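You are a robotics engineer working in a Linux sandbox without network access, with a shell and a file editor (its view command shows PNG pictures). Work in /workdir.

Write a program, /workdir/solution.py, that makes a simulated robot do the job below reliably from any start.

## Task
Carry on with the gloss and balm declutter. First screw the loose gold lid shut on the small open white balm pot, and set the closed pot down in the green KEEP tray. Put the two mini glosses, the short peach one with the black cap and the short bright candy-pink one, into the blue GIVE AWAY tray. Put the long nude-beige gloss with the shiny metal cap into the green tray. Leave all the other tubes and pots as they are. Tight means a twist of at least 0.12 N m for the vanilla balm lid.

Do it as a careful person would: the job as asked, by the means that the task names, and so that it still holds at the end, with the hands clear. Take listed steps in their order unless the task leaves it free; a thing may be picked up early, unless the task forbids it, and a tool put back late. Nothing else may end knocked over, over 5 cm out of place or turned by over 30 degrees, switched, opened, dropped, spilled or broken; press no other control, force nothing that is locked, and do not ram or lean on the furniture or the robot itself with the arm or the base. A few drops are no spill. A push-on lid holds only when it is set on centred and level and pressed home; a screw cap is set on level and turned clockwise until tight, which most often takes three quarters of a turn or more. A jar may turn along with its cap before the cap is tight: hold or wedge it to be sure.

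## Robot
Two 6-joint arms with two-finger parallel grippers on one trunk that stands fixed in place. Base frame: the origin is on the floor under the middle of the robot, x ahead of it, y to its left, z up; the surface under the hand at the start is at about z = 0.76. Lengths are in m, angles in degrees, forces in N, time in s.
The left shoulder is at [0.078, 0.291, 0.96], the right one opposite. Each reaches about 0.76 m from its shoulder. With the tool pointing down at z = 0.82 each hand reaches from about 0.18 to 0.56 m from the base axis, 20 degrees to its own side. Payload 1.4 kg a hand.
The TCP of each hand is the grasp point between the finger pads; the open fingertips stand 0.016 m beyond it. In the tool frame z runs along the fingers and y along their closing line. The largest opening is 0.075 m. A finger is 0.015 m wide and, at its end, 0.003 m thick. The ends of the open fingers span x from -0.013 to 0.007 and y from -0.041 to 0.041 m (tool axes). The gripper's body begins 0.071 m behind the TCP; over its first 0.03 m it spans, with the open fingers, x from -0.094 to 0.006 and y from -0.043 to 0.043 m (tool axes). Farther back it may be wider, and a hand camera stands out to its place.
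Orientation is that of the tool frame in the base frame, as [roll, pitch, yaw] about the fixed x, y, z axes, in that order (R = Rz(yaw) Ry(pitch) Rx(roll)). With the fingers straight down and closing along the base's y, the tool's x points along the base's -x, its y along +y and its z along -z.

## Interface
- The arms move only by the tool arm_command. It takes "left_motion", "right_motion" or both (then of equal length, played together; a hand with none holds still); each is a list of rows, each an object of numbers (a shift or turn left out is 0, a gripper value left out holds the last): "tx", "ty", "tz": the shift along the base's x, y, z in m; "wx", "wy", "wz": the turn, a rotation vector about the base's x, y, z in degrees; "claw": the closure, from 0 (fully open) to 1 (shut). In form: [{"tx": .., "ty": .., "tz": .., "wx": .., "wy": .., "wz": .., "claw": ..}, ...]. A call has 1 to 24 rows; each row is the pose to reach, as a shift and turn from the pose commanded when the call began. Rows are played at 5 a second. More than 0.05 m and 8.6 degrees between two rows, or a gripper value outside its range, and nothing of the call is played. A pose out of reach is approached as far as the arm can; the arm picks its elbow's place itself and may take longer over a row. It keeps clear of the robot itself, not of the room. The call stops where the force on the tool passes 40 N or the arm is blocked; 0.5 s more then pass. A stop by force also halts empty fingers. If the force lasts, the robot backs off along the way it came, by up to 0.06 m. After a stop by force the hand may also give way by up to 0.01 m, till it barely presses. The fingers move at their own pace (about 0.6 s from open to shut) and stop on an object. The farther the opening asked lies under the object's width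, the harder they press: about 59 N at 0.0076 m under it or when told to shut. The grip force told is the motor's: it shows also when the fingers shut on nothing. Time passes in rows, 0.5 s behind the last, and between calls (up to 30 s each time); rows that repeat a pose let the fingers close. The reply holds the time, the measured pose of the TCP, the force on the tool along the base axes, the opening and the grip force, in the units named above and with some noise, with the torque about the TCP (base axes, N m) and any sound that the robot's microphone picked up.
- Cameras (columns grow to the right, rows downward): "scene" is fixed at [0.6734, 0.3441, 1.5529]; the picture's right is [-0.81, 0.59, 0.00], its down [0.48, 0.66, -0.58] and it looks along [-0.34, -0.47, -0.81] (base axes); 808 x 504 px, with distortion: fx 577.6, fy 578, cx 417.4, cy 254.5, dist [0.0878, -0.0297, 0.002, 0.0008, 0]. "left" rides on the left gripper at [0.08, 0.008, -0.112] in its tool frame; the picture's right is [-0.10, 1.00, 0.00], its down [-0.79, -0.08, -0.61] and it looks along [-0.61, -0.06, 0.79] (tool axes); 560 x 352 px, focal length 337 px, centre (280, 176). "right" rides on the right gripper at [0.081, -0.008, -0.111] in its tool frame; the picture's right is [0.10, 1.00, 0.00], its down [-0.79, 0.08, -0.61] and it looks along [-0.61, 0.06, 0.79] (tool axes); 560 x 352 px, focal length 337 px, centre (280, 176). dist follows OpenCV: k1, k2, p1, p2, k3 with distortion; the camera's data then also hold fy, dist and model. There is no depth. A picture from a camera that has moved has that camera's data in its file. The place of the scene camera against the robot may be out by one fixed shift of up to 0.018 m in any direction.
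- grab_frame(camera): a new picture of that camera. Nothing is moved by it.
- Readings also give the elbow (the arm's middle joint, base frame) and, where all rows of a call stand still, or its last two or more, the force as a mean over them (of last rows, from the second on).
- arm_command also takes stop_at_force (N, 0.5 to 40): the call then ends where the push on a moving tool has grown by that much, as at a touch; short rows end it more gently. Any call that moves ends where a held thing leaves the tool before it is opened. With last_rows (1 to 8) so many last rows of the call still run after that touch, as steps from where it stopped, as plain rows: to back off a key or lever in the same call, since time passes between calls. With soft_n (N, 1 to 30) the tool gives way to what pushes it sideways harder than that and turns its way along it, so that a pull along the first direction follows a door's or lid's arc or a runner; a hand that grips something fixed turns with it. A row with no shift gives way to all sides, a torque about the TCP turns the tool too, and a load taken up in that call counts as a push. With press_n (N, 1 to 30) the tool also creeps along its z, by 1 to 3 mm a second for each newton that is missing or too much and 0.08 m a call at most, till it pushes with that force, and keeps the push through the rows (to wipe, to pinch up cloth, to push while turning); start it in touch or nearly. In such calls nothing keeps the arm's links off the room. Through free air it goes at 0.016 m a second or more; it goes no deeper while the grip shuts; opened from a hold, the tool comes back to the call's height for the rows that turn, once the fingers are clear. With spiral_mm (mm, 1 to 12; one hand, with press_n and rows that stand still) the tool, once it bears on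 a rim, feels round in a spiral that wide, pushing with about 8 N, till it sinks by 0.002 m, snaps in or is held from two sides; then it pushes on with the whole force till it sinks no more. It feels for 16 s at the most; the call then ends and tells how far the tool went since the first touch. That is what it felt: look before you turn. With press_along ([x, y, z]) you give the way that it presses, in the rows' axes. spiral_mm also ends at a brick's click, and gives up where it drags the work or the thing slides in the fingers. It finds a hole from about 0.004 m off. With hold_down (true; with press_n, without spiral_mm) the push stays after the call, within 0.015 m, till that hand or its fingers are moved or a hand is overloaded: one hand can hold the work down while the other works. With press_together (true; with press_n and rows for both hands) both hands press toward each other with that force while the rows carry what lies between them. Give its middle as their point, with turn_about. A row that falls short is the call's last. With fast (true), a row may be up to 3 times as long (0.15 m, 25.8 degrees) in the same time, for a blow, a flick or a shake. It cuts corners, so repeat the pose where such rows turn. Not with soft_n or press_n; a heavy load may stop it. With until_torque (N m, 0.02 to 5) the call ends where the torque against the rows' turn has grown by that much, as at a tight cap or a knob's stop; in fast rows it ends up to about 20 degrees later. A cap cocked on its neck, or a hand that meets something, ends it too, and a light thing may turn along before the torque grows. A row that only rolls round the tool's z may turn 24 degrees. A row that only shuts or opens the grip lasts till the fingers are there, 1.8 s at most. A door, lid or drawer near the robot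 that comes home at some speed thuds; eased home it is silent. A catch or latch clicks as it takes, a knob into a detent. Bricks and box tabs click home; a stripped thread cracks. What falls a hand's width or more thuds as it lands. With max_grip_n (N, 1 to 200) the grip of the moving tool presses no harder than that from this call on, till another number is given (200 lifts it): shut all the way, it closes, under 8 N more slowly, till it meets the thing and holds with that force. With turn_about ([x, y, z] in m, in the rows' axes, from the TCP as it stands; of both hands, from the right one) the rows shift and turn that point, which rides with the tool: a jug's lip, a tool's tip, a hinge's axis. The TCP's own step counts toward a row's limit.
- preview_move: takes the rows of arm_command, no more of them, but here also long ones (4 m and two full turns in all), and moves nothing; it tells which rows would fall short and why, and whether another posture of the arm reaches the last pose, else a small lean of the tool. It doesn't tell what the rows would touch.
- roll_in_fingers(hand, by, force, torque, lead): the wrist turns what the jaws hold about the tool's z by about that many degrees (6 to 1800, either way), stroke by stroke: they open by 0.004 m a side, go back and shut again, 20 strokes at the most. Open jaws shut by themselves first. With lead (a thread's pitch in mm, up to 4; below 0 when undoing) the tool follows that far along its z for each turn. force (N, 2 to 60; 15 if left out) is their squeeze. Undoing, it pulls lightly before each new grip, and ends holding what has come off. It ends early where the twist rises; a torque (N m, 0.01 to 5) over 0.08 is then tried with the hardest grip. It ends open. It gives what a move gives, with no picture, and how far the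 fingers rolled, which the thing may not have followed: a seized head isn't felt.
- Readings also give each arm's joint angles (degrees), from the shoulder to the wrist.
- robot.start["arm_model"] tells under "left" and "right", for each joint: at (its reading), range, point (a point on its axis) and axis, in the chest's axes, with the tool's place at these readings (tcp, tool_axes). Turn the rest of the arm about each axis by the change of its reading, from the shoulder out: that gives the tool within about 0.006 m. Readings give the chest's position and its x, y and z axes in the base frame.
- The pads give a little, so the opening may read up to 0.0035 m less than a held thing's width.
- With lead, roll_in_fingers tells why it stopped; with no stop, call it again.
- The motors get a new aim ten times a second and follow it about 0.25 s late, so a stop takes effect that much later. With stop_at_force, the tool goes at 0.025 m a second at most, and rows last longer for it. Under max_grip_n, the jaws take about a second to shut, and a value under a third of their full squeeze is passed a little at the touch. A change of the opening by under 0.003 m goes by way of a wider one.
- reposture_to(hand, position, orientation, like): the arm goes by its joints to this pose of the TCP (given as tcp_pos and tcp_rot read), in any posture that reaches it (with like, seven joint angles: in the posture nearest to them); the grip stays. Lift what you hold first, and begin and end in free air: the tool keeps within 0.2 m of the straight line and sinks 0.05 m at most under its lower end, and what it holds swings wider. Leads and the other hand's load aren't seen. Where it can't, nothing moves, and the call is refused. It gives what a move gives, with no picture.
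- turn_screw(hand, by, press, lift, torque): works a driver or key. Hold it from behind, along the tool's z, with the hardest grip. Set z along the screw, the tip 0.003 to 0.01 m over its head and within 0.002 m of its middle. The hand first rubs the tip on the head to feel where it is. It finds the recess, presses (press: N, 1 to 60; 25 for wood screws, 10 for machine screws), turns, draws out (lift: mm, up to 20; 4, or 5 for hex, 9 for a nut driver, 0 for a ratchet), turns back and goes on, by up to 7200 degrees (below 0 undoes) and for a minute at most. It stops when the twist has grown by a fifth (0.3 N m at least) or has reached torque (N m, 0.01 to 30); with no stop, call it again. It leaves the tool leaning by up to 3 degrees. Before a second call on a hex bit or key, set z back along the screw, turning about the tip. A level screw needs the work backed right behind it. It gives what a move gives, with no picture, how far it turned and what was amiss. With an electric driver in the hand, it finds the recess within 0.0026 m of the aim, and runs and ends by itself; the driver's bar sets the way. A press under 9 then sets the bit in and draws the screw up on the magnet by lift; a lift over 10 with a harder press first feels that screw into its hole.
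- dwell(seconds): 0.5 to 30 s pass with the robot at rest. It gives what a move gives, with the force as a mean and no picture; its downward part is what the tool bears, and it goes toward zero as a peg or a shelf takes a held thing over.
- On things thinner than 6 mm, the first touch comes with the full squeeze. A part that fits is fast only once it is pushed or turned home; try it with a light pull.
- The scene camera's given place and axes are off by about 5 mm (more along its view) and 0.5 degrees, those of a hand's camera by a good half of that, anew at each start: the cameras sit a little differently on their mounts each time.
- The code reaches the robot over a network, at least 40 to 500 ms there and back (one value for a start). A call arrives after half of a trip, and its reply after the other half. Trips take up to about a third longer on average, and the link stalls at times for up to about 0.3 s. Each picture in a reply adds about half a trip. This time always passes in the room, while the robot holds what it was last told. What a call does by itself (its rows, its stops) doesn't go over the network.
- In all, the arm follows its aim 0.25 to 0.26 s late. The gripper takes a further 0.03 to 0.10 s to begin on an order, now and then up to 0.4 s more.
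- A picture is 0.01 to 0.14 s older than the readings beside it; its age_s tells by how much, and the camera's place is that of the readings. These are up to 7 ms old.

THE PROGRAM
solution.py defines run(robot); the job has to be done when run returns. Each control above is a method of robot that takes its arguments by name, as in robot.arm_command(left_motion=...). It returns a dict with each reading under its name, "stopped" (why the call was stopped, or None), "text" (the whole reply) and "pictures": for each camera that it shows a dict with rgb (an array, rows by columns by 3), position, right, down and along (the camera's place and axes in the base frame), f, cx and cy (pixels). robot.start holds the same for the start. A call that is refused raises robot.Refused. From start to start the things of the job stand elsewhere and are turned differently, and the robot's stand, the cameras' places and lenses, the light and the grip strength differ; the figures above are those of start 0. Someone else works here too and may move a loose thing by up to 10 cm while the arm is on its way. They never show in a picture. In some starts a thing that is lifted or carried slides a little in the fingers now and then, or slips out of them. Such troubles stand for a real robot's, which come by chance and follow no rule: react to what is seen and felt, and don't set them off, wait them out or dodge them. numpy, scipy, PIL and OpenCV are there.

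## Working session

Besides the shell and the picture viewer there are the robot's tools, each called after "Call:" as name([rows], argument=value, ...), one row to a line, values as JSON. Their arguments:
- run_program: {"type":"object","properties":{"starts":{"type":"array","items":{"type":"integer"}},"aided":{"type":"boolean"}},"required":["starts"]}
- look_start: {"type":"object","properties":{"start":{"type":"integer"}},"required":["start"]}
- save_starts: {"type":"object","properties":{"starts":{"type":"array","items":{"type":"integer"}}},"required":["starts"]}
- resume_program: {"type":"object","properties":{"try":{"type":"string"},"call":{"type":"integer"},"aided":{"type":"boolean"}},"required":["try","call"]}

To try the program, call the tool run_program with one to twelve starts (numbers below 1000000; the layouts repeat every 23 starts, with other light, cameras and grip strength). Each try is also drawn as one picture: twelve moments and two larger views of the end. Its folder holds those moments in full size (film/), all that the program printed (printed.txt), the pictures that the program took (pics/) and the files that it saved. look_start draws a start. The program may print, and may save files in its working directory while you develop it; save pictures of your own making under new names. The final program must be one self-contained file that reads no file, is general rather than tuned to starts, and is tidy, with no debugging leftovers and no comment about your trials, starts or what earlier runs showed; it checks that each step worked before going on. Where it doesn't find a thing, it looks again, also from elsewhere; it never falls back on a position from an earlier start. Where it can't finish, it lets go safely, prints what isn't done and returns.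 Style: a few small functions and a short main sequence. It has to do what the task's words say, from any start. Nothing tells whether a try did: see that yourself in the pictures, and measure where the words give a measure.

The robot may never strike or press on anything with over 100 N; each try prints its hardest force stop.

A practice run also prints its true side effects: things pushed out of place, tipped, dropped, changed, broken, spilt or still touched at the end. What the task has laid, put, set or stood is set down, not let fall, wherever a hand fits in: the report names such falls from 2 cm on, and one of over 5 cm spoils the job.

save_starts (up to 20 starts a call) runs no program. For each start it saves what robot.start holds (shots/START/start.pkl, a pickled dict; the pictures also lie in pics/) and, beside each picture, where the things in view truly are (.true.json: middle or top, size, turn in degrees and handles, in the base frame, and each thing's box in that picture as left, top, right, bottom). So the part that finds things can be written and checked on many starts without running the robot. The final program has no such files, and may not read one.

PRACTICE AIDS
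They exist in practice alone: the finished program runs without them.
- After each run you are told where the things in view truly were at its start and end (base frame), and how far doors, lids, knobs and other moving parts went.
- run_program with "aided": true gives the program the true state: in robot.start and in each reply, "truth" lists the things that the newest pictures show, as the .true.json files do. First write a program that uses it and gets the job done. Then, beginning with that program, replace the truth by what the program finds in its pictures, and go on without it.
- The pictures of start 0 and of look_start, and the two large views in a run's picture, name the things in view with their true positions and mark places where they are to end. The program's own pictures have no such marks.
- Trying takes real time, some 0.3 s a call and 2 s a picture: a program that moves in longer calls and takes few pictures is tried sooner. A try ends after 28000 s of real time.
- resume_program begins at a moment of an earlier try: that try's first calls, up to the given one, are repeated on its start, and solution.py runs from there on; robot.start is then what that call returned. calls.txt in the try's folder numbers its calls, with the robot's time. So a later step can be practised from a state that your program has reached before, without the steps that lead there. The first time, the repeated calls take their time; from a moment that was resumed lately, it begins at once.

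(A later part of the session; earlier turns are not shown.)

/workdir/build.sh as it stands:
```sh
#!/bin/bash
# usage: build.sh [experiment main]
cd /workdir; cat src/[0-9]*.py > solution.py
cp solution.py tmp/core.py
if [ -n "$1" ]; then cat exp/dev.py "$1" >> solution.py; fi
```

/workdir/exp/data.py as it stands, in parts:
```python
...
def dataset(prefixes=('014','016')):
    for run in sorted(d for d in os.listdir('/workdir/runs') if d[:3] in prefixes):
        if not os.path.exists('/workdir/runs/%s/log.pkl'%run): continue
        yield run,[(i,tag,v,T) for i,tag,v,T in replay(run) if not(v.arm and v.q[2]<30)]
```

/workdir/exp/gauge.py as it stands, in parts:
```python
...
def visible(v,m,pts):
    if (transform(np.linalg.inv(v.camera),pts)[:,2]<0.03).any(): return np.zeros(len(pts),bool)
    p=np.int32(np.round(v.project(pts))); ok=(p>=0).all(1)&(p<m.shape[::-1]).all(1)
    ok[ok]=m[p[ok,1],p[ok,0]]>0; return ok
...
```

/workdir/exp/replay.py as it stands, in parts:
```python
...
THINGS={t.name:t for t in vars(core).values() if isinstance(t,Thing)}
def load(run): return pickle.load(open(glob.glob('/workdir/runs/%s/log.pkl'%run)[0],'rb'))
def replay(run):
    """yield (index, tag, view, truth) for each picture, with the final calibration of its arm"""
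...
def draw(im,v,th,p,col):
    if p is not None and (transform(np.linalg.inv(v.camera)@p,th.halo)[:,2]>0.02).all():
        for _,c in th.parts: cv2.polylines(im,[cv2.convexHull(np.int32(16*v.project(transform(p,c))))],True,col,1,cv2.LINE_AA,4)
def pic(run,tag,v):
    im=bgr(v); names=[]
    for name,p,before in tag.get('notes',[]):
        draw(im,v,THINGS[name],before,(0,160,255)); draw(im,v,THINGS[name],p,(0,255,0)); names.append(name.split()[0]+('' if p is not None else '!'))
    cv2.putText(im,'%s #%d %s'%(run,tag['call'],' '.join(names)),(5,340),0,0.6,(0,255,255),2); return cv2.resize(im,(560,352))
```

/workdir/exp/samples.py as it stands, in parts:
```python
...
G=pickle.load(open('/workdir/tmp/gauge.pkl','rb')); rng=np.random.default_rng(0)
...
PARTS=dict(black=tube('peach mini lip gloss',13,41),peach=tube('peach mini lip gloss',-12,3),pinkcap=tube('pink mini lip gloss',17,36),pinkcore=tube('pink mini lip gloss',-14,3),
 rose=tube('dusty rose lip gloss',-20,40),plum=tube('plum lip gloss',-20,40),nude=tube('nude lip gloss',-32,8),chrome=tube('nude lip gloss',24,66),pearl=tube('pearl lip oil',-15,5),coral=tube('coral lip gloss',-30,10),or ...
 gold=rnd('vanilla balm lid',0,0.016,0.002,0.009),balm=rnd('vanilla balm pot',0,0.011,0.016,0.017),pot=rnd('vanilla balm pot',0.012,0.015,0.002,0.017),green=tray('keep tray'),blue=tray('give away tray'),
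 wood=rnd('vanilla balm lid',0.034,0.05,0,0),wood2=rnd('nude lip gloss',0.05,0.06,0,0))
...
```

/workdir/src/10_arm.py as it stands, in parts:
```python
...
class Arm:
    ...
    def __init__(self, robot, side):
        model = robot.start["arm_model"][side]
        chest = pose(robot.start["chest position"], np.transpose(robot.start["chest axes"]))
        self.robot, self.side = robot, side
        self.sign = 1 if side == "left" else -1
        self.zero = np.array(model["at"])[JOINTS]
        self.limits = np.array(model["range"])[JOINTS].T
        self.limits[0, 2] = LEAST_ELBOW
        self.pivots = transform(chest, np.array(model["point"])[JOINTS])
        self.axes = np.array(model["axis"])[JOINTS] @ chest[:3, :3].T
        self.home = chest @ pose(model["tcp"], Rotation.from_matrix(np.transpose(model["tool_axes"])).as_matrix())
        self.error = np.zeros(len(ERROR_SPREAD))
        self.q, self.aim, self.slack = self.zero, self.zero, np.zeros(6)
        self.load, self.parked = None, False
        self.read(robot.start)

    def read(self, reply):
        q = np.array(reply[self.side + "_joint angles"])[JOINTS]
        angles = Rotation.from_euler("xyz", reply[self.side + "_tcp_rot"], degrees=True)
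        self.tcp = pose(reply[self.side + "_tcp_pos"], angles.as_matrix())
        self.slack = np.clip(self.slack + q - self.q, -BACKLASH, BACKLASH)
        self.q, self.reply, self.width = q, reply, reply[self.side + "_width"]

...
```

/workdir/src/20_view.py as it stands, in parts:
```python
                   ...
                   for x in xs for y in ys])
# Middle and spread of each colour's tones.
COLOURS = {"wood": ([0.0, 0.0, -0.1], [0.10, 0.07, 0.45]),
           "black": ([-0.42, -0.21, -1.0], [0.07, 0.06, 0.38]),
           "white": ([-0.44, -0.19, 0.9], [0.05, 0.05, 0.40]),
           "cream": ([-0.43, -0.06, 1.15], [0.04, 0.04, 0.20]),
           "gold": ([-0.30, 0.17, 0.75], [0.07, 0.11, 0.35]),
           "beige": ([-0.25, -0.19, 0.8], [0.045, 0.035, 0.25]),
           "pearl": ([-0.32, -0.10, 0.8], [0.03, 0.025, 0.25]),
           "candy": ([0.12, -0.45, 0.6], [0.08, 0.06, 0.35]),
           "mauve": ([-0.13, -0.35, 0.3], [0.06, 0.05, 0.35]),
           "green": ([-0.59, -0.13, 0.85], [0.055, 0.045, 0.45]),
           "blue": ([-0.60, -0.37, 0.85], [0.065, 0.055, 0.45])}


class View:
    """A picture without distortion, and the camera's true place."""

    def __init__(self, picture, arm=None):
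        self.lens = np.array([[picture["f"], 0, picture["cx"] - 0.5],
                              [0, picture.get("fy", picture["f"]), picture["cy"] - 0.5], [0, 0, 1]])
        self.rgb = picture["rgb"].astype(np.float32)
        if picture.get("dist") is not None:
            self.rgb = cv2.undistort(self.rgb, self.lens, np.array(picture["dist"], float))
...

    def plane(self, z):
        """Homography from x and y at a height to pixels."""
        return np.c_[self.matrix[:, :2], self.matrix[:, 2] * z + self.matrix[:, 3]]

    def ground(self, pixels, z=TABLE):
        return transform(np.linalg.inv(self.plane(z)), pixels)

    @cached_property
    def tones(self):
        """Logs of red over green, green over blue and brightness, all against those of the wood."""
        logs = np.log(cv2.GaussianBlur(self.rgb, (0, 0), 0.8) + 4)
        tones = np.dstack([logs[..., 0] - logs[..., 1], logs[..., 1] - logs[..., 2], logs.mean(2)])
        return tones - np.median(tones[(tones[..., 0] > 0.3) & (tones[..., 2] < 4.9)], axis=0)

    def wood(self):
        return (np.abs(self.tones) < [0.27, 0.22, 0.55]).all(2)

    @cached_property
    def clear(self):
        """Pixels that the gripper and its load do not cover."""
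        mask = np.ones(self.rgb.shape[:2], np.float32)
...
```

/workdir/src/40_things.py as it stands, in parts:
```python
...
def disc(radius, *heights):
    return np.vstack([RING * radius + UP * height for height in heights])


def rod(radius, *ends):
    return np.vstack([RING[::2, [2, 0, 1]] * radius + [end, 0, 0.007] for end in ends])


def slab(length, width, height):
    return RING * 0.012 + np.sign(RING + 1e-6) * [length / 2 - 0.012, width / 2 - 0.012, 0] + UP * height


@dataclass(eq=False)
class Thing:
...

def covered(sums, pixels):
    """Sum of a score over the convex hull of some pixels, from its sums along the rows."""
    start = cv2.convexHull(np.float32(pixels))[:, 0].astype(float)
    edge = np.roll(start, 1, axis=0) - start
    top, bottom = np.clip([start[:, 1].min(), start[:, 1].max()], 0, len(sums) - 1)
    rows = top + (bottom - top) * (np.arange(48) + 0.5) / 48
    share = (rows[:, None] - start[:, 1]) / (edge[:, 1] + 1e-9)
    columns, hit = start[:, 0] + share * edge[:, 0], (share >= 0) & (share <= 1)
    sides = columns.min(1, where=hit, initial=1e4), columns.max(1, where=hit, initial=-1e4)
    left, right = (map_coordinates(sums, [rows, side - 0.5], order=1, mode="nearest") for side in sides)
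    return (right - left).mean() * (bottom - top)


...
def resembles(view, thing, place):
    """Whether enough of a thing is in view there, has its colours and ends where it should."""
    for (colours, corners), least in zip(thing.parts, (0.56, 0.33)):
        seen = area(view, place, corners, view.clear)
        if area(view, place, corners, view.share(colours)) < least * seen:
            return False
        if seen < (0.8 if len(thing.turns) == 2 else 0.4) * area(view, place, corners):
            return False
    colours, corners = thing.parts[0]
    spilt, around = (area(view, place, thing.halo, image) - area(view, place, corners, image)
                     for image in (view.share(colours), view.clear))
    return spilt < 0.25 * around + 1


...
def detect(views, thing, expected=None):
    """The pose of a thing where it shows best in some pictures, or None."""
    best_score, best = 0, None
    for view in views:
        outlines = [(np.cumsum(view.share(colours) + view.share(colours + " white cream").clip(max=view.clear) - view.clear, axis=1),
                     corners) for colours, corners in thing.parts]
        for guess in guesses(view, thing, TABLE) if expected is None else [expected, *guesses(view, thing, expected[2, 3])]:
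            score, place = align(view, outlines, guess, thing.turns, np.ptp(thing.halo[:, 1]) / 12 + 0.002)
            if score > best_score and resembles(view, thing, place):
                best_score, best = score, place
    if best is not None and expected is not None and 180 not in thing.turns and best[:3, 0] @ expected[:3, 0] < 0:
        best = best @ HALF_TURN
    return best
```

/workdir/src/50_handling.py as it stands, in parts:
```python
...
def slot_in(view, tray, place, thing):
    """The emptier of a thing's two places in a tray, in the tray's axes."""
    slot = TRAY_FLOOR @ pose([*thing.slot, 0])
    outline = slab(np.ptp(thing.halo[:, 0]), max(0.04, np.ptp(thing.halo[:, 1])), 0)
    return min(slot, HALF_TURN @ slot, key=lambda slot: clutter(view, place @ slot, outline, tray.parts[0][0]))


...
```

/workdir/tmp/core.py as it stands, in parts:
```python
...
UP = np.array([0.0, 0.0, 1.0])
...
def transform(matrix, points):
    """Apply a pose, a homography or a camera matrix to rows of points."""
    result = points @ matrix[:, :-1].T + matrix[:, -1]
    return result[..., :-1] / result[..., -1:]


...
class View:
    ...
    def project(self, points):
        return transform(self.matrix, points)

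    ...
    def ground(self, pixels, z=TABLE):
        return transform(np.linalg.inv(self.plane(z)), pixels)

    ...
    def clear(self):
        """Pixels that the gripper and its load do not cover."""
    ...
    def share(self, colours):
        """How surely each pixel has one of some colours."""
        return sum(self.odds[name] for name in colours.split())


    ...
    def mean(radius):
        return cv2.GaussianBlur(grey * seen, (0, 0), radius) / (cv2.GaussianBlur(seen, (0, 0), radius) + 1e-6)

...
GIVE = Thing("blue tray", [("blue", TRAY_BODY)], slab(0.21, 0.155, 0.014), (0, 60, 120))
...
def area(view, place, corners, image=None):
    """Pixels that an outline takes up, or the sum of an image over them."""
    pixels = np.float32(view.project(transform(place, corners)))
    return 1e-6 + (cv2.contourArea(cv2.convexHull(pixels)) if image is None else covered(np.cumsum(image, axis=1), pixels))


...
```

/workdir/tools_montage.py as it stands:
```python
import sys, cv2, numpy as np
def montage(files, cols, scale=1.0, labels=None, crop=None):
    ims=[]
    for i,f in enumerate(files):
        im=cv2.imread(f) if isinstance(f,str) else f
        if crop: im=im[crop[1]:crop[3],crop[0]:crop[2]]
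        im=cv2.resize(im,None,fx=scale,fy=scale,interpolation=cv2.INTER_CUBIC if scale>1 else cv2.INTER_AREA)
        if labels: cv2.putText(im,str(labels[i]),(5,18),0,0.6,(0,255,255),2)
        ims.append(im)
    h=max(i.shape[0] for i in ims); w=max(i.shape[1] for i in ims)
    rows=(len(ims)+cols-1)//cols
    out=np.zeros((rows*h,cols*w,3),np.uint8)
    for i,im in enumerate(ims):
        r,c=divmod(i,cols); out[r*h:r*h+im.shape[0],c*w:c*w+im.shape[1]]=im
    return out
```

View /workdir/tmp/m.png

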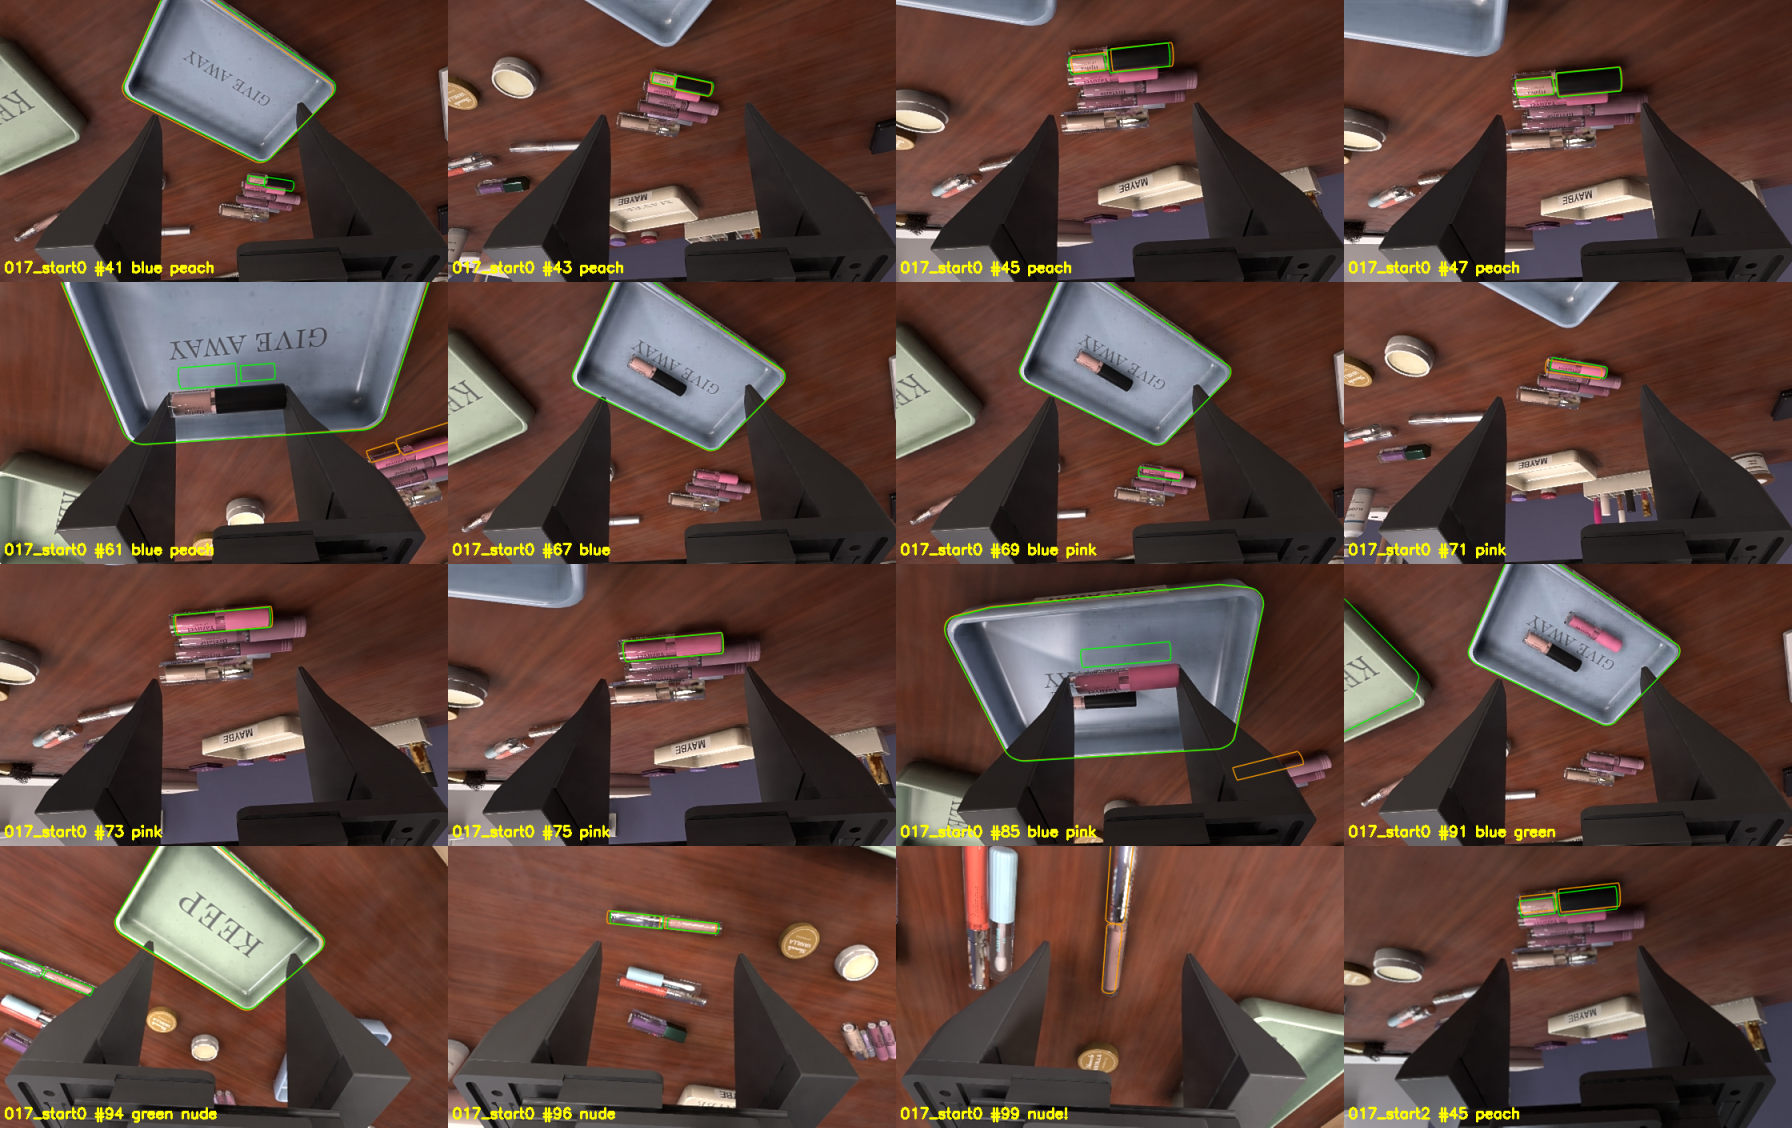

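```bash
cd /workdir/exp; python - <<'E'
from replay import *
ims=[]
for run,calls in (('017_start0',(45,47,73,75)),('017_start2',(45,47,57)),('017_start4',range(44,80))):
    for i,tag,v,T in replay(run):
        if tag['call'] in calls and 'notes' in tag:
            name,p,b=tag['notes'][0]
            if name.startswith('blue') and p is not None: continue
            if p is None: ims.append(pic(run,tag,v)); print(v.share('blue').sum(), area(v,b,GIVE.parts[0][1],v.share('blue'))/area(v,b,GIVE.parts[0][1],v.clear),area(v,b,GIVE.parts[0][1],v.clear)/area(v,b,GIVE.parts[0][1])); continue
            if np.linalg.norm(v.camera[:3,3]-p[:3,3])>0.23: continue
            c=np.int32(v.project(p[:3,3]+UP*0.007)); im=pic(run,tag,v)
            y=max(0,c[1]-44); ims.append(cv2.resize(im[y:y+110,c[0]-88:c[0]+87],(560,352),interpolation=cv2.INTER_CUBIC))
cv2.imwrite('/workdir/tmp/m.png',montage(ims[:12],3,1.0))
E
```

```text
31929.584 0.5416823892062144 0.594257617675044
```

View /workdir/tmp/m.png

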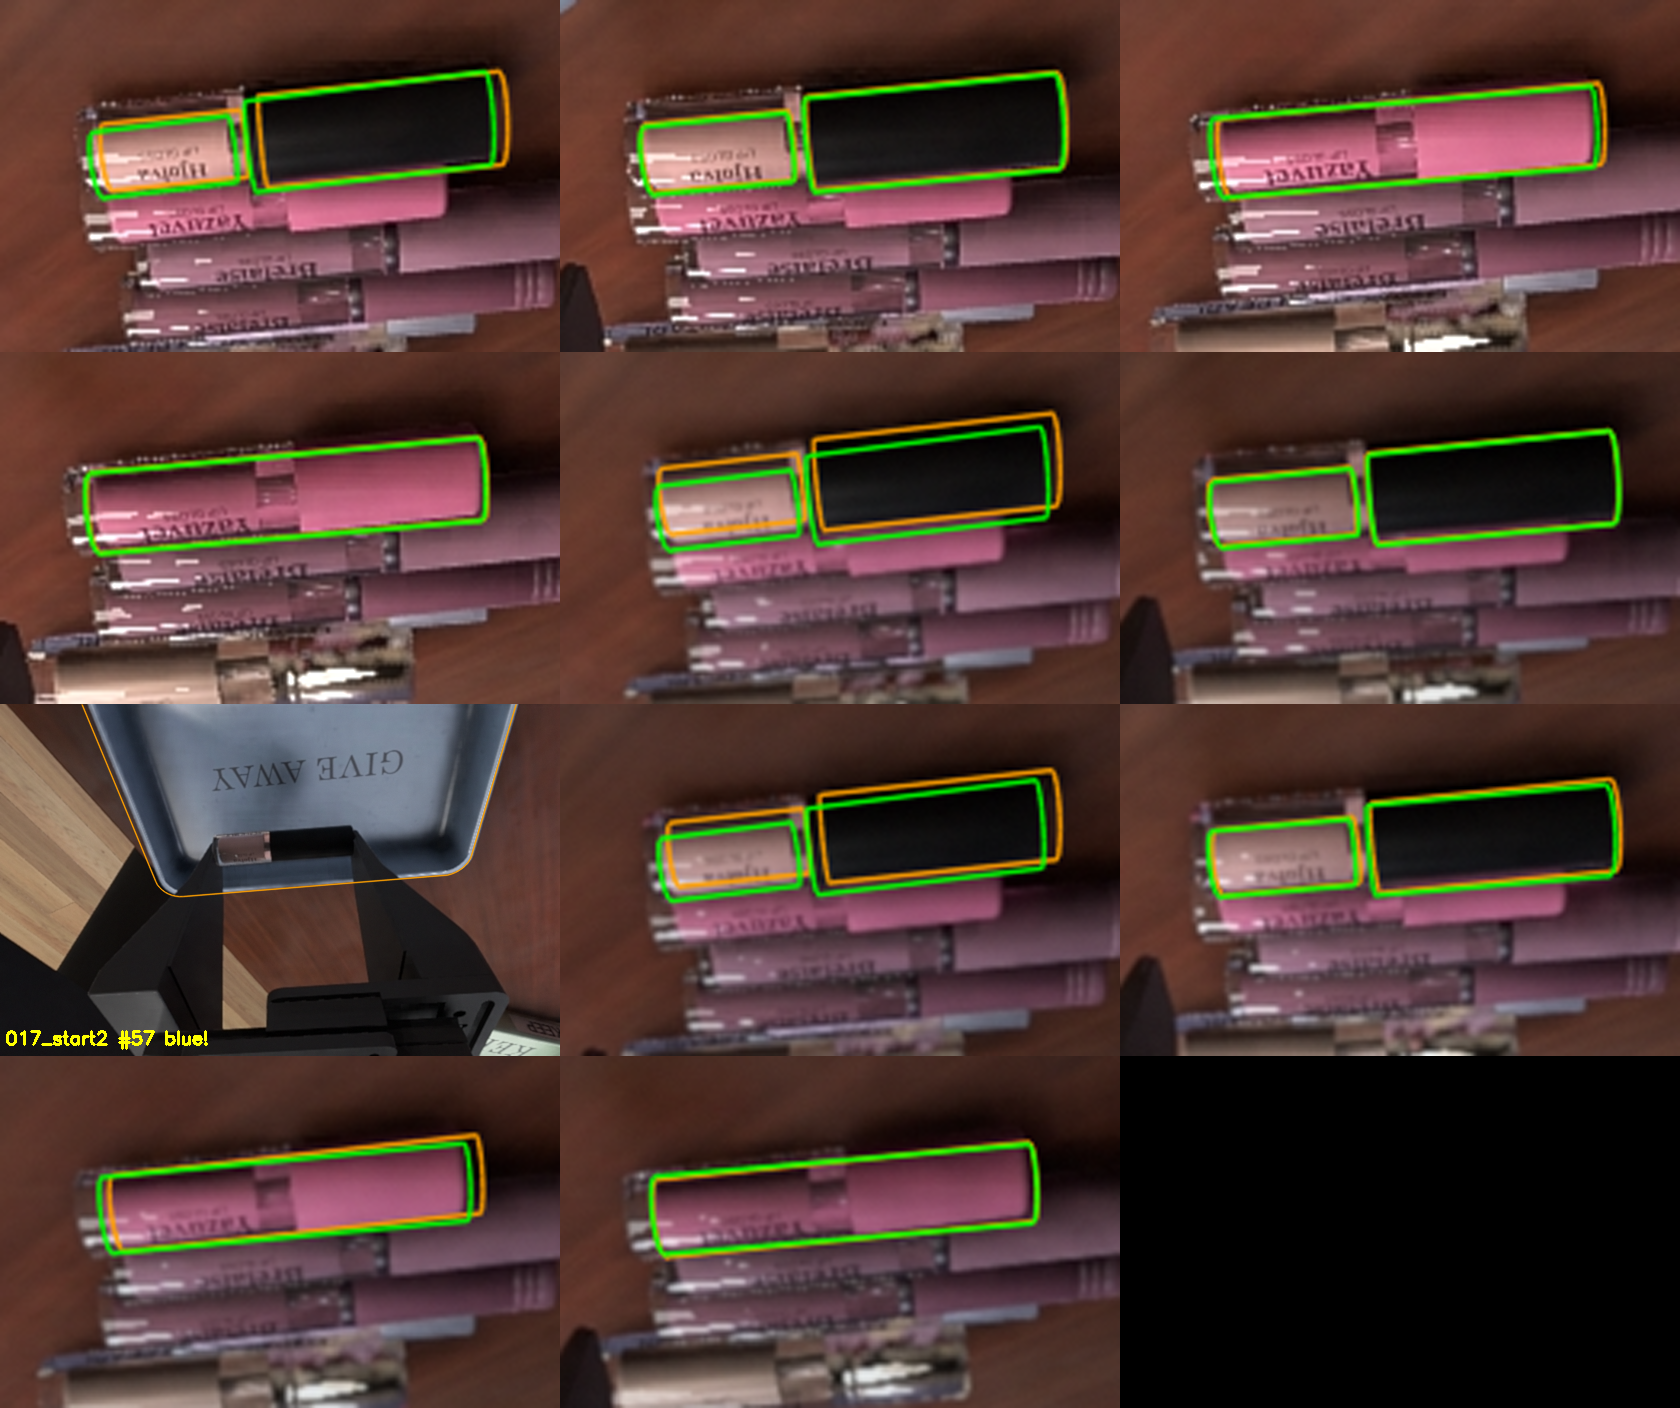

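```bash
cd /workdir/exp; python - <<'E'
from replay import *
for run in ('017_start0','017_start2','017_start4'):
  for cam in ('left',):
    print(run,cam)
    rows=[]
    for i,tag,v,T in replay(run)[:45]:
        if tag['camera']!=cam: continue
        logs=np.log(cv2.GaussianBlur(v.rgb,(0,0),0.8)+4)
        t=np.dstack([logs[...,0]-logs[...,1],logs[...,1]-logs[...,2],logs.mean(2)])
        m=(t[...,0]>0.3)&(t[...,2]<4.9)
        g=v.ground(np.moveaxis(np.indices(m.shape)[::-1],0,2)); on=(g[...,0]>0.25)&(g[...,0]<0.8)&(abs(g[...,1])<0.6)
        fing=np.median(t[230:280][v.clear[230:280]==0],axis=0)
        rows.append(np.r_[tag['call'],np.median(t[m],0),np.median(t[m&on],0),(m&on).mean(),fing,np.log(v.rgb.mean())])
    print(np.array(rows))
E
```

```text
017_start0 left
[[  3.     0.55   0.24   4.07   0.55   0.24   4.07   0.56   0.14   0.05   3.72   4.26]
 [  5.     0.55   0.23   4.18   0.55   0.23   4.18   0.44   0.12   0.05   3.88   4.43]
 [  7.     0.54   0.23   4.08   0.54   0.23   4.08   0.51   0.17   0.06   3.59   4.28]
 [  9.     0.56   0.25   4.07   0.57   0.26   4.07   0.43   0.14   0.03   3.62   4.17]
 [ 11.     0.52   0.2    4.34   0.52   0.21   4.36   0.38   0.13  -0.01   3.72   4.36]
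 [ 13.     0.56   0.25   4.17   0.56   0.26   4.16   0.46   0.14   0.02   3.9    4.32]
 [ 15.     0.59   0.29   4.04   0.59   0.29   4.03   0.46   0.09   0.02   4.1    4.37]
 [ 17.     0.54   0.23   4.17   0.55   0.24   4.14   0.44   0.12   0.01   3.79   4.36]
 [ 19.     0.49   0.19   4.26   0.49   0.19   4.26   0.56   0.14   0.02   3.56   4.25]
 [ 41.     0.56   0.25   4.05   0.56   0.25   4.05   0.51   0.16   0.05   3.63   4.26]
 [ 43.     0.55   0.24   4.1    0.55   0.25   4.12   0.52   0.13   0.02   3.7    4.17]
 [ 45.     0.51   0.21   4.23   0.52   0.21   4.25   0.49   0.16   0.01   3.57   4.23]
 [ 47.     0.52   0.21   4.16   0.52   0.22   4.13   0.48   0.16   0.01   3.61   4.25]
 [ 61.     0.52   0.23   4.25   0.52   0.23   4.25   0.33   0.12   0.03   3.8    4.47]
 [ 67.     0.56   0.25   4.11   0.56   0.25   4.11   0.51   0.15   0.05   3.71   4.31]
 [ 69.     0.56   0.25   4.09   0.56   0.25   4.09   0.51   0.15   0.05   3.67   4.28]
 [ 71.     0.54   0.24   4.2    0.55   0.25   4.21   0.48   0.12   0.01   3.74   4.27]
 [ 73.     0.51   0.2    4.27   0.52   0.21   4.28   0.49   0.18   0.01   3.52   4.24]
 [ 75.     0.51   0.2    4.22   0.52   0.21   4.2    0.49   0.18   0.01   3.55   4.26]
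 [ 85.     0.55   0.24   3.97   0.55   0.24   3.97   0.43   0.14   0.04   3.6    4.26]
 [ 91.     0.56   0.25   4.14   0.56   0.25   4.14   0.51   0.15   0.05   3.72   4.32]
 [105.     0.55   0.25   4.05   0.55   0.25   4.04   0.59   0.12   0.05   3.75   4.17]
 [107.     0.54   0.23   4.3    0.54   0.23   4.31   0.48   0.13   0.05   4.01   4.52]
 [109.     0.54   0.23   4.11   0.54   0.23   4.12   0.54   0.16   0.07   3.64   4.28]
 [111.     0.56   0.26   4.06   0.57   0.27   4.06   0.43   0.14   0.04   3.63   4.21]
 [113.     0.54   0.22   4.2    0.54   0.23   4.22   0.44   0.13  -0.01   3.63   4.22]
 [115.     0.56   0.25   4.18   0.56   0.26   4.16   0.47   0.13   0.03   3.93   4.33]
 [117.     0.59   0.29   4.     0.59   0.29   3.98   0.47   0.1    0.02   4.06   4.3 ]
 [119.     0.55   0.24   4.15   0.55   0.25   4.12   0.44   0.12   0.02   3.83   4.36]
 [121.     0.5    0.2    4.24   0.5    0.19   4.25   0.56   0.13   0.02   3.57   4.25]]
017_start2 left
[[ 3.    0.51  0.23  3.93  0.51  0.23  3.93  0.52  0.06  0.03  3.62  4.15]
 [ 5.    0.5   0.21  4.02  0.5   0.22  4.03  0.57  0.06  0.02  3.63  4.09]
 [ 7.    0.49  0.21  3.97  0.49  0.2   3.98  0.51  0.09  0.04  3.43  4.11]
 [ 9.    0.51  0.23  4.05  0.51  0.24  4.05  0.48  0.08  0.    3.58  4.17]
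 [11.    0.48  0.2   4.13  0.49  0.21  4.14  0.46  0.14  0.01  3.39  4.12]
 [13.    0.52  0.24  4.04  0.53  0.25  4.02  0.56  0.08  0.02  3.76  4.08]
 [15.    0.55  0.26  4.01  0.55  0.27  3.99  0.54  0.05  0.01  3.96  4.16]
 [17.    0.52  0.23  3.89  0.53  0.23  3.88  0.68  0.06  0.    3.57  3.85]
 [19.    0.46  0.17  4.17  0.46  0.17  4.17  0.61  0.13  0.04  3.39  4.12]
 [41.    0.49  0.22  3.9   0.5   0.22  3.89  0.5   0.07  0.02  3.47  4.09]
 [43.    0.5   0.22  4.12  0.5   0.23  4.13  0.47  0.12  0.01  3.5   4.13]
 [45.    0.46  0.18  4.17  0.46  0.19  4.2   0.43  0.19  0.03  3.27  4.13]
 [47.    0.46  0.18  4.04  0.47  0.19  4.02  0.49  0.19  0.03  3.21  4.03]
 [57.    0.43  0.14  4.16  0.44  0.14  4.17  0.2   0.1  -0.02  3.36  4.26]]
017_start4 left
[[ 3.    0.5   0.2   3.94  0.5   0.2   3.93  0.57  0.06 -0.    3.61  4.15]
 [ 5.    0.48  0.18  4.11  0.48  0.18  4.12  0.56  0.04 -0.    3.84  4.2 ]
 [ 7.    0.47  0.18  4.13  0.48  0.18  4.12  0.49  0.08 -0.    3.57  4.25]
 [ 9.    0.49  0.21  4.11  0.5   0.22  4.15  0.43  0.08 -0.02  3.63  4.17]
 [11.    0.45  0.16  4.23  0.46  0.17  4.26  0.34  0.14 -0.03  3.42  4.25]
 [13.    0.5   0.22  4.07  0.51  0.23  4.06  0.48  0.08 -0.    3.75  4.15]
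 [15.    0.53  0.24  3.97  0.53  0.24  3.97  0.54  0.04 -0.03  4.05  4.24]
 [17.    0.5   0.22  4.04  0.5   0.22  4.03  0.6   0.07 -0.01  3.67  4.11]
 [19.    0.44  0.16  4.23  0.44  0.16  4.23  0.59  0.14  0.    3.38  4.2 ]
 [41.    0.5   0.2   3.86  0.51  0.21  3.83  0.47  0.06 -0.    3.55  4.14]
 [43.    0.5   0.22  4.04  0.51  0.23  4.04  0.54  0.07 -0.01  3.67  4.08]
 [45.    0.45  0.16  4.06  0.46  0.17  4.09  0.51  0.16  0.01  3.23  4.01]
 [47.    0.45  0.16  4.16  0.45  0.17  4.16  0.54  0.16  0.01  3.41  4.14]
 [58.    0.45  0.15  4.03  0.46  0.15  4.09  0.2   0.09 -0.04  3.31  4.11]
 [64.    0.5   0.2   3.95  0.51  0.21  3.92  0.47  0.06 -0.    3.65  4.21]
 [66.    0.5   0.2   3.94  0.51  0.21  3.92  0.47  0.06  0.    3.64  4.21]
 [68.    0.5   0.22  4.01  0.51  0.23  4.02  0.54  0.08 -0.01  3.62  4.04]
 [70.    0.45  0.16  4.11  0.46  0.16  4.13  0.47  0.18  0.    3.18  4.08]
 [72.    0.45  0.15  4.06  0.45  0.16  4.06  0.52  0.19  0.01  3.15  4.04]
 [86.    0.43  0.13  3.9   0.44  0.12  3.96  0.29  0.1  -0.03  3.3   4.05]
 [93.    0.5   0.2   3.93  0.51  0.21  3.9   0.47  0.06 -0.    3.61  4.17]]
```

```bash
cd /workdir; python - <<'E'
p='src/20_view.py'; s=open(p).read()
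a=s.index('    @cached_property\n    def tones'); b=s.index('    def wood(')
s=s[:a]+'''    @cached_property
    def tones(self):
        """The pixels' tones against those that the wood has in this camera."""
        return self.raw_tones - np.median(self.woods, axis=0)

'''+s[b:]
s=s.replace('''        if arm:
            self.q,''','''        logs = np.log(cv2.GaussianBlur(self.rgb, (0, 0), 0.8) + 4)
        self.raw_tones = np.dstack([logs[..., 0] - logs[..., 1], logs[..., 1] - logs[..., 2], logs.mean(2)])
        self.woods = arm.woods if arm else []
        self.woods.append(np.median(self.raw_tones[(self.raw_tones[..., 0] > 0.3) & (self.raw_tones[..., 2] < 4.9)], axis=0))
        if arm:
            self.q,''')
s=s.replace("# Middle and spread of each colour's tones.","# Middle and spread of each colour's tones: logs of red over green, green over blue and brightness.")
open(p,'w').write(s)
p='src/10_arm.py'; s=open(p).read()
s=s.replace("self.load, self.parked = None, False","self.load, self.parked, self.woods = None, False, []")
open(p,'w').write(s)
E
./build.sh; cat exp/samples.py
```

```text
from gauge import *
G=pickle.load(open('/workdir/tmp/gauge.pkl','rb')); rng=np.random.default_rng(0)
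def tube(n,s0,s1,r=0.002,flip=90):
    def f(T):
        c=np.array(T[n]['centre']); ax=along(T[n]['yaw']+flip)
        return c+rng.uniform(s0,s1,(40,1))/1000*ax+rng.uniform(-r,r,(40,1))*np.cross(UP,ax)+UP*0.002
    return f
def rnd(n,r0,r1,z0,z1):
    def f(T):
        a=rng.uniform(0,6.3,60); r=rng.uniform(r0,r1,60)
        return np.c_[T[n]['centre'][0]+r*np.cos(a),T[n]['centre'][1]+r*np.sin(a),TABLE+rng.uniform(z0,z1,60)]
    return f
def tray(n):
    return lambda T: np.r_[T[n]['centre'][:2],TABLE+0.024]+(rng.uniform(-1,1,(150,3))*[0.075,0.048,0])@turn(UP*T[n]['yaw']).T
PARTS=dict(black=tube('peach mini lip gloss',13,41),peach=tube('peach mini lip gloss',-12,3),pinkcap=tube('pink mini lip gloss',17,36),pinkcore=tube('pink mini lip gloss',-14,3),
 rose=tube('dusty rose lip gloss',-20,40),plum=tube('plum lip gloss',-20,40),nude=tube('nude lip gloss',-32,8),chrome=tube('nude lip gloss',24,66),pearl=tube('pearl lip oil',-15,5),coral=tube('coral lip gloss',-30,10),orchid=tube('orchid shimmer lip gloss',-20,5),
 gold=rnd('vanilla balm lid',0,0.016,0.002,0.009),balm=rnd('vanilla balm pot',0,0.011,0.016,0.017),pot=rnd('vanilla balm pot',0.012,0.015,0.002,0.017),green=tray('keep tray'),blue=tray('give away tray'),
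 wood=rnd('vanilla balm lid',0.034,0.05,0,0),wood2=rnd('nude lip gloss',0.05,0.06,0,0))
def tones(v):
    logs=np.log(cv2.GaussianBlur(v.rgb,(0,0),0.7)+4); t=np.dstack([logs[...,0]-logs[...,1],logs[...,1]-logs[...,2],logs.mean(2)])
    return t-np.median(t[v.wood()],axis=0)
if __name__=='__main__':
  S={k:[] for k in PARTS}
  for run,D in dataset():
    for i,tag,v,T in D:
        if (run,tag['camera']) not in G or (run=='014_start9' and tag['camera']=='left') or (run=='016_start4' and tag['camera']=='left'): continue
        m=clear(v); t=tones(v)
        for k,f in PARTS.items():
            try: P=transform(G[run,tag['camera']],f(T))
            except KeyError: continue
            if v.arm and np.linalg.norm(P.mean(0)-v.camera[:3,3])>0.28: continue
            ok=visible(v,m,P); p=np.int32(np.round(v.project(P[ok])))
            if ok.sum()>20: S[k].append((run,i,tag['camera'],t[p[:,1],p[:,0]]))
  pickle.dump(S,open('/workdir/tmp/samples.pkl','wb'))
  for k,L in S.items():
    for sc in(0,1):
        X=[x[3] for x in L if (x[2]=='scene')==sc]
        if X: A=np.vstack(X); print('%-9s'%k,'scene' if sc else 'hand ',len(X),*[np.percentile(A[:,j],[5,25,50,75,95]) for j in range(3)])
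```

```bash
cd /workdir/exp; cat > samples2.py <<'E'
from samples import *
import core
S={k:[] for k in PARTS}
for run,D in dataset():
    for i,tag,v,T in D:
        if not v.arm or (run,tag['camera']) not in G or (run=='014_start9' and tag['camera']=='left') or (run=='016_start4' and tag['camera']=='left'): continue
        m=clear(v); t=v.tones; own=v.raw_tones-np.median(v.raw_tones[(v.raw_tones[..., 0] > 0.3) & (v.raw_tones[..., 2] < 4.9)], axis=0)
        for k,f in PARTS.items():
            try: P=transform(G[run,tag['camera']],f(T))
            except KeyError: continue
            if np.linalg.norm(P.mean(0)-v.camera[:3,3])>0.33: continue
            ok=visible(v,m,P); p=np.int32(np.round(v.project(P[ok])))
            if ok.sum()>20: S[k].append(np.r_[np.median(t[p[:,1],p[:,0]],0),np.median(own[p[:,1],p[:,0]],0)])
for k,L in S.items():
    A=np.array(L)
    if len(A): print('%-9s'%k,len(A),'const',np.median(A[:,:3],0),(np.percentile(A[:,:3],95,0)-np.percentile(A[:,:3],5,0))/3.3,'own',np.median(A[:,3:],0),(np.percentile(A[:,3:],95,0)-np.percentile(A[:,3:],5,0))/3.3)
E
python samples2.py
```

```text
black     64 const [-0.43 -0.23 -1.01] [0.02 0.02 0.19] own [-0.44 -0.23 -1.03] [0.02 0.04 0.18]
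peach     78 const [-0.24 -0.18  0.88] [0.02 0.02 0.16] own [-0.25 -0.19  0.87] [0.03 0.03 0.13]
pinkcap   68 const [ 0.15 -0.49  0.64] [0.04 0.02 0.24] own [ 0.15 -0.49  0.61] [0.04 0.03 0.22]
pinkcore  82 const [ 0.08 -0.44  0.68] [0.03 0.04 0.17] own [ 0.07 -0.45  0.67] [0.03 0.05 0.14]
rose      75 const [-0.15 -0.35  0.48] [0.02 0.02 0.18] own [-0.15 -0.35  0.46] [0.02 0.03 0.16]
plum      76 const [-0.08 -0.35  0.26] [0.02 0.03 0.13] own [-0.07 -0.35  0.25] [0.03 0.04 0.14]
nude      69 const [-0.28 -0.21  0.86] [0.02 0.01 0.2 ] own [-0.27 -0.2   0.84] [0.02 0.02 0.18]
chrome    60 const [-0.48 -0.27  0.83] [0.02 0.05 0.3 ] own [-0.47 -0.27  0.8 ] [0.02 0.06 0.26]
pearl     83 const [-0.34 -0.12  0.84] [0.02 0.02 0.17] own [-0.34 -0.14  0.87] [0.03 0.03 0.18]
coral     55 const [ 0.27 -0.11  0.74] [0.08 0.03 0.11] own [ 0.28 -0.12  0.74] [0.08 0.03 0.13]
orchid    25 const [-0.21 -0.63  0.52] [0.01 0.02 0.15] own [-0.2  -0.62  0.53] [0.01 0.02 0.11]
gold      138 const [-0.32  0.13  0.82] [0.02 0.07 0.16] own [-0.31  0.12  0.8 ] [0.02 0.06 0.14]
balm      113 const [-0.44 -0.06  1.18] [0.02 0.02 0.11] own [-0.44 -0.07  1.19] [0.02 0.03 0.11]
pot       121 const [-0.44 -0.08  1.08] [0.02 0.05 0.12] own [-0.44 -0.09  1.09] [0.03 0.06 0.13]
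green     67 const [-0.61 -0.14  1.01] [0.01 0.03 0.11] own [-0.6  -0.14  1.01] [0.03 0.04 0.14]
blue      38 const [-0.59 -0.33  0.9 ] [0.02 0.02 0.15] own [-0.6  -0.34  1.  ] [0.03 0.04 0.15]
wood      161 const [-0.02  0.01  0.07] [0.04 0.03 0.15] own [-0.02  0.    0.07] [0.04 0.03 0.14]
wood2     84 const [0.   0.01 0.07] [0.03 0.03 0.1 ] own [0.01 0.01 0.06] [0.02 0.02 0.1 ]
```

```bash
cd /workdir; python - <<'E'
p='src/20_view.py'; s=open(p).read()
a=s.index('COLOURS = '); b=s.index('class View')
s=s[:a]+'''COLOURS = {"wood": ([0.0, 0.0, -0.1], [0.10, 0.07, 0.45]),
           "black": ([-0.42, -0.22, -1.0], [0.07, 0.06, 0.38]),
           "white": ([-0.44, -0.19, 0.9], [0.05, 0.05, 0.40]),
           "cream": ([-0.44, -0.06, 1.15], [0.04, 0.04, 0.20]),
           "gold": ([-0.30, 0.16, 0.75], [0.07, 0.11, 0.35]),
           "beige": ([-0.255, -0.19, 0.8], [0.045, 0.035, 0.28]),
           "pearl": ([-0.33, -0.11, 0.8], [0.03, 0.025, 0.25]),
           "candy": ([0.11, -0.45, 0.55], [0.08, 0.06, 0.40]),
           "mauve": ([-0.13, -0.35, 0.3], [0.06, 0.05, 0.35]),
           "green": ([-0.60, -0.13, 0.75], [0.055, 0.045, 0.55]),
           "blue": ([-0.60, -0.35, 0.65], [0.06, 0.055, 0.60])}


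'''+s[b:]
open(p,'w').write(s)
p='src/40_things.py'; s=open(p).read()
a=s.index('@dataclass'); b=s.index('def covered(')
s=s[:a]+'''class Part(NamedTuple):
    """A convex body, with the least shares of it that must have its colours and be in view."""
    colours: str
    corners: np.ndarray
    filled: float = 0.55
    seen: float = 0.7


@dataclass(eq=False)
class Thing:
    name: str
    parts: list
    halo: np.ndarray  # a wider outline, into which the first part's colours do not run on
    turns: tuple = ()  # headings to try against that of a patch; none for what is round
    width: float = 0.0  # between the jaws
    yaw: float = 0.0  # of the hand against the thing's length
    slot: tuple = (0, 0)  # its place in a tray


POT_BODY = np.vstack([disc(0.019, 0, 0.009), disc(0.0175, 0.017)])
TRAY_BODY = np.vstack([slab(0.160, 0.105, 0), slab(0.170, 0.115, 0.028)])
LID = Thing("lid", [Part("gold", disc(0.0195, 0, 0.009))], disc(0.028, 0, 0.009), width=0.039)
POT = Thing("open pot", [Part("cream white", POT_BODY, seen=0.3), Part("cream", disc(0.009, 0.016), 0.33, 0)],
            disc(0.027, 0, 0.017), width=0.038)
CLOSED = Thing("closed pot", [Part("gold", disc(0.0195, 0.0105, 0.0195))], disc(0.028, 0, 0.0195),
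               width=0.039, slot=(0.036, 0.017))
PEACH = Thing("peach mini gloss", [Part("beige", rod(0.005, -0.029, -0.008)), Part("black", rod(0.0068, -0.005, 0.031), 0.33)],
              rod(0.006, -0.043, 0.033), (0, 180), 0.062, 90, (0.012, 0.018))
PINK = Thing("pink mini gloss", [Part("candy", rod(0.0058, -0.028, 0.028))],
             rod(0.006, -0.042, 0.042), (0,), 0.060, 90, (0.012, 0.018))
NUDE = Thing("nude gloss", [Part("beige", rod(0.005, -0.052, -0.001), seen=0.85),
                            Part("white blue black green", rod(0.006, 0.004, 0.055), 0.33, 0.3)],
             rod(0.006, -0.066, 0.055), (0, 180), 0.014, 0, (0, 0.020))
KEEP = Thing("green tray", [Part("green", TRAY_BODY, 0.45, 0.4)], slab(0.21, 0.155, 0.014), (0, 60, 120))
GIVE = Thing("blue tray", [Part("blue", TRAY_BODY, 0.45, 0.4)], slab(0.21, 0.155, 0.014), (0, 60, 120))


'''+s[b:]
a=s.index('    for (colours, corners), least in zip'); b=s.index('    spilt, around')
s=s[:a]+'''    for part in thing.parts:
        whole, seen, filled = (area(view, place, part.corners, image) for image in (None, view.clear, view.share(part.colours)))
        if seen < part.seen * whole or filled < part.filled * seen - 1:
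            return False
    colours, corners = thing.parts[0][:2]
'''+s[b:]
s=s.replace('''    colours, corners = thing.parts[0]
''','''    colours, corners = thing.parts[0][:2]
''')
s=s.replace('''        outlines = [(np.cumsum(view.share(colours) + view.share(colours + " white cream").clip(max=view.clear) - view.clear, axis=1),
                     corners) for colours, corners in thing.parts]
''','''        outlines = [(np.cumsum(view.score(part.colours), axis=1), part.corners) for part in thing.parts]
''')
open(p,'w').write(s)
p='src/20_view.py'; s=open(p).read()
s=s.rstrip('\n')+'''

    def score(self, colours):
        """1 for some colours, 0 for glare and for what is covered, -1 for all else."""
        return self.share(colours) + self.share(colours + " white cream").clip(max=self.clear) - self.clear


'''
open(p,'w').write(s)
p='src/00_head.py'; s=open(p).read()
s=s.replace("product\n","product\nfrom typing import NamedTuple\n",1)
open(p,'w').write(s)
p='src/50_handling.py'; s=open(p).read()
s=s.replace("tray.parts[0][0]","tray.parts[0].colours")
open(p,'w').write(s)
p='exp/replay.py'; s=open(p).read()
s=s.replace("for _,c in th.parts","for _,c,*_ in th.parts")
open(p,'w').write(s)
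E
./build.sh; cd exp; cat > redetect.py <<'E'
# re-run the detector on the tracked looks of some runs and report margins
from replay import *
import os
def margins(v,th,p):
    out=[]
    for part in th.parts:
        w,s,f=(area(v,p,part.corners,im) for im in (None,v.clear,v.share(part.colours))); out+=[f/s,s/w]
    c,k=th.parts[0][:2]
    sp,ar=(area(v,p,th.halo,im)-area(v,p,k,im) for im in (v.share(c),v.clear)); return out+[sp/(ar+1e-6)]
if __name__=='__main__':
  R={}; bad=[]
  for run in sorted(d for d in os.listdir('/workdir/runs') if d.startswith(tuple(sys.argv[1:]))):
    if not os.path.exists('/workdir/runs/%s/log.pkl'%run): continue
    for i,tag,v,T in replay(run):
        if 'notes' not in tag or 'load' not in tag: continue
        name,p,b=tag['notes'][0]; th=THINGS[name]
        if b is None: continue
        q=detect([v],th,b)
        if q is None:
            print(run,tag['call'],name,'FAIL',np.array(margins(v,th,b))); tag['notes']=[(name,q,b)]; bad.append(pic(run,tag,v))
        else: R.setdefault(name,[]).append(margins(v,th,q))
        for c in('odds','tones'): v.__dict__.pop(c,None)
  for k,L in R.items(): print('%-17s'%k,len(L),'min',np.min(L,0),'p5',np.percentile(L,5,axis=0),'med',np.median(L,0),'max spill %.2f'%np.max(L,0)[-1])
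  if bad: cv2.imwrite('/workdir/tmp/m.png',montage(bad[:9],3,1.0))
E
python redetect.py 017
```

```text
blue tray         14 min [ 0.91  0.59 -0.  ] p5 [ 0.92  0.61 -0.  ] med [0.96 0.91 0.01] max spill 0.02
peach mini gloss  9 min [0.74 1.   0.6  1.   0.04] p5 [0.77 1.   0.6  1.   0.04] med [0.82 1.   0.73 1.   0.04] max spill 0.11
pink mini gloss   6 min [0.8  1.   0.03] p5 [0.8  1.   0.03] med [0.85 1.   0.04] max spill 0.05
green tray        6 min [ 0.91  0.43 -0.  ] p5 [ 0.91  0.55 -0.  ] med [0.97 0.92 0.01] max spill 0.02
nude gloss        9 min [0.76 0.94 0.57 0.74 0.06] p5 [0.76 0.96 0.57 0.76 0.07] med [0.79 1.   0.72 1.   0.1 ] max spill 0.19
```

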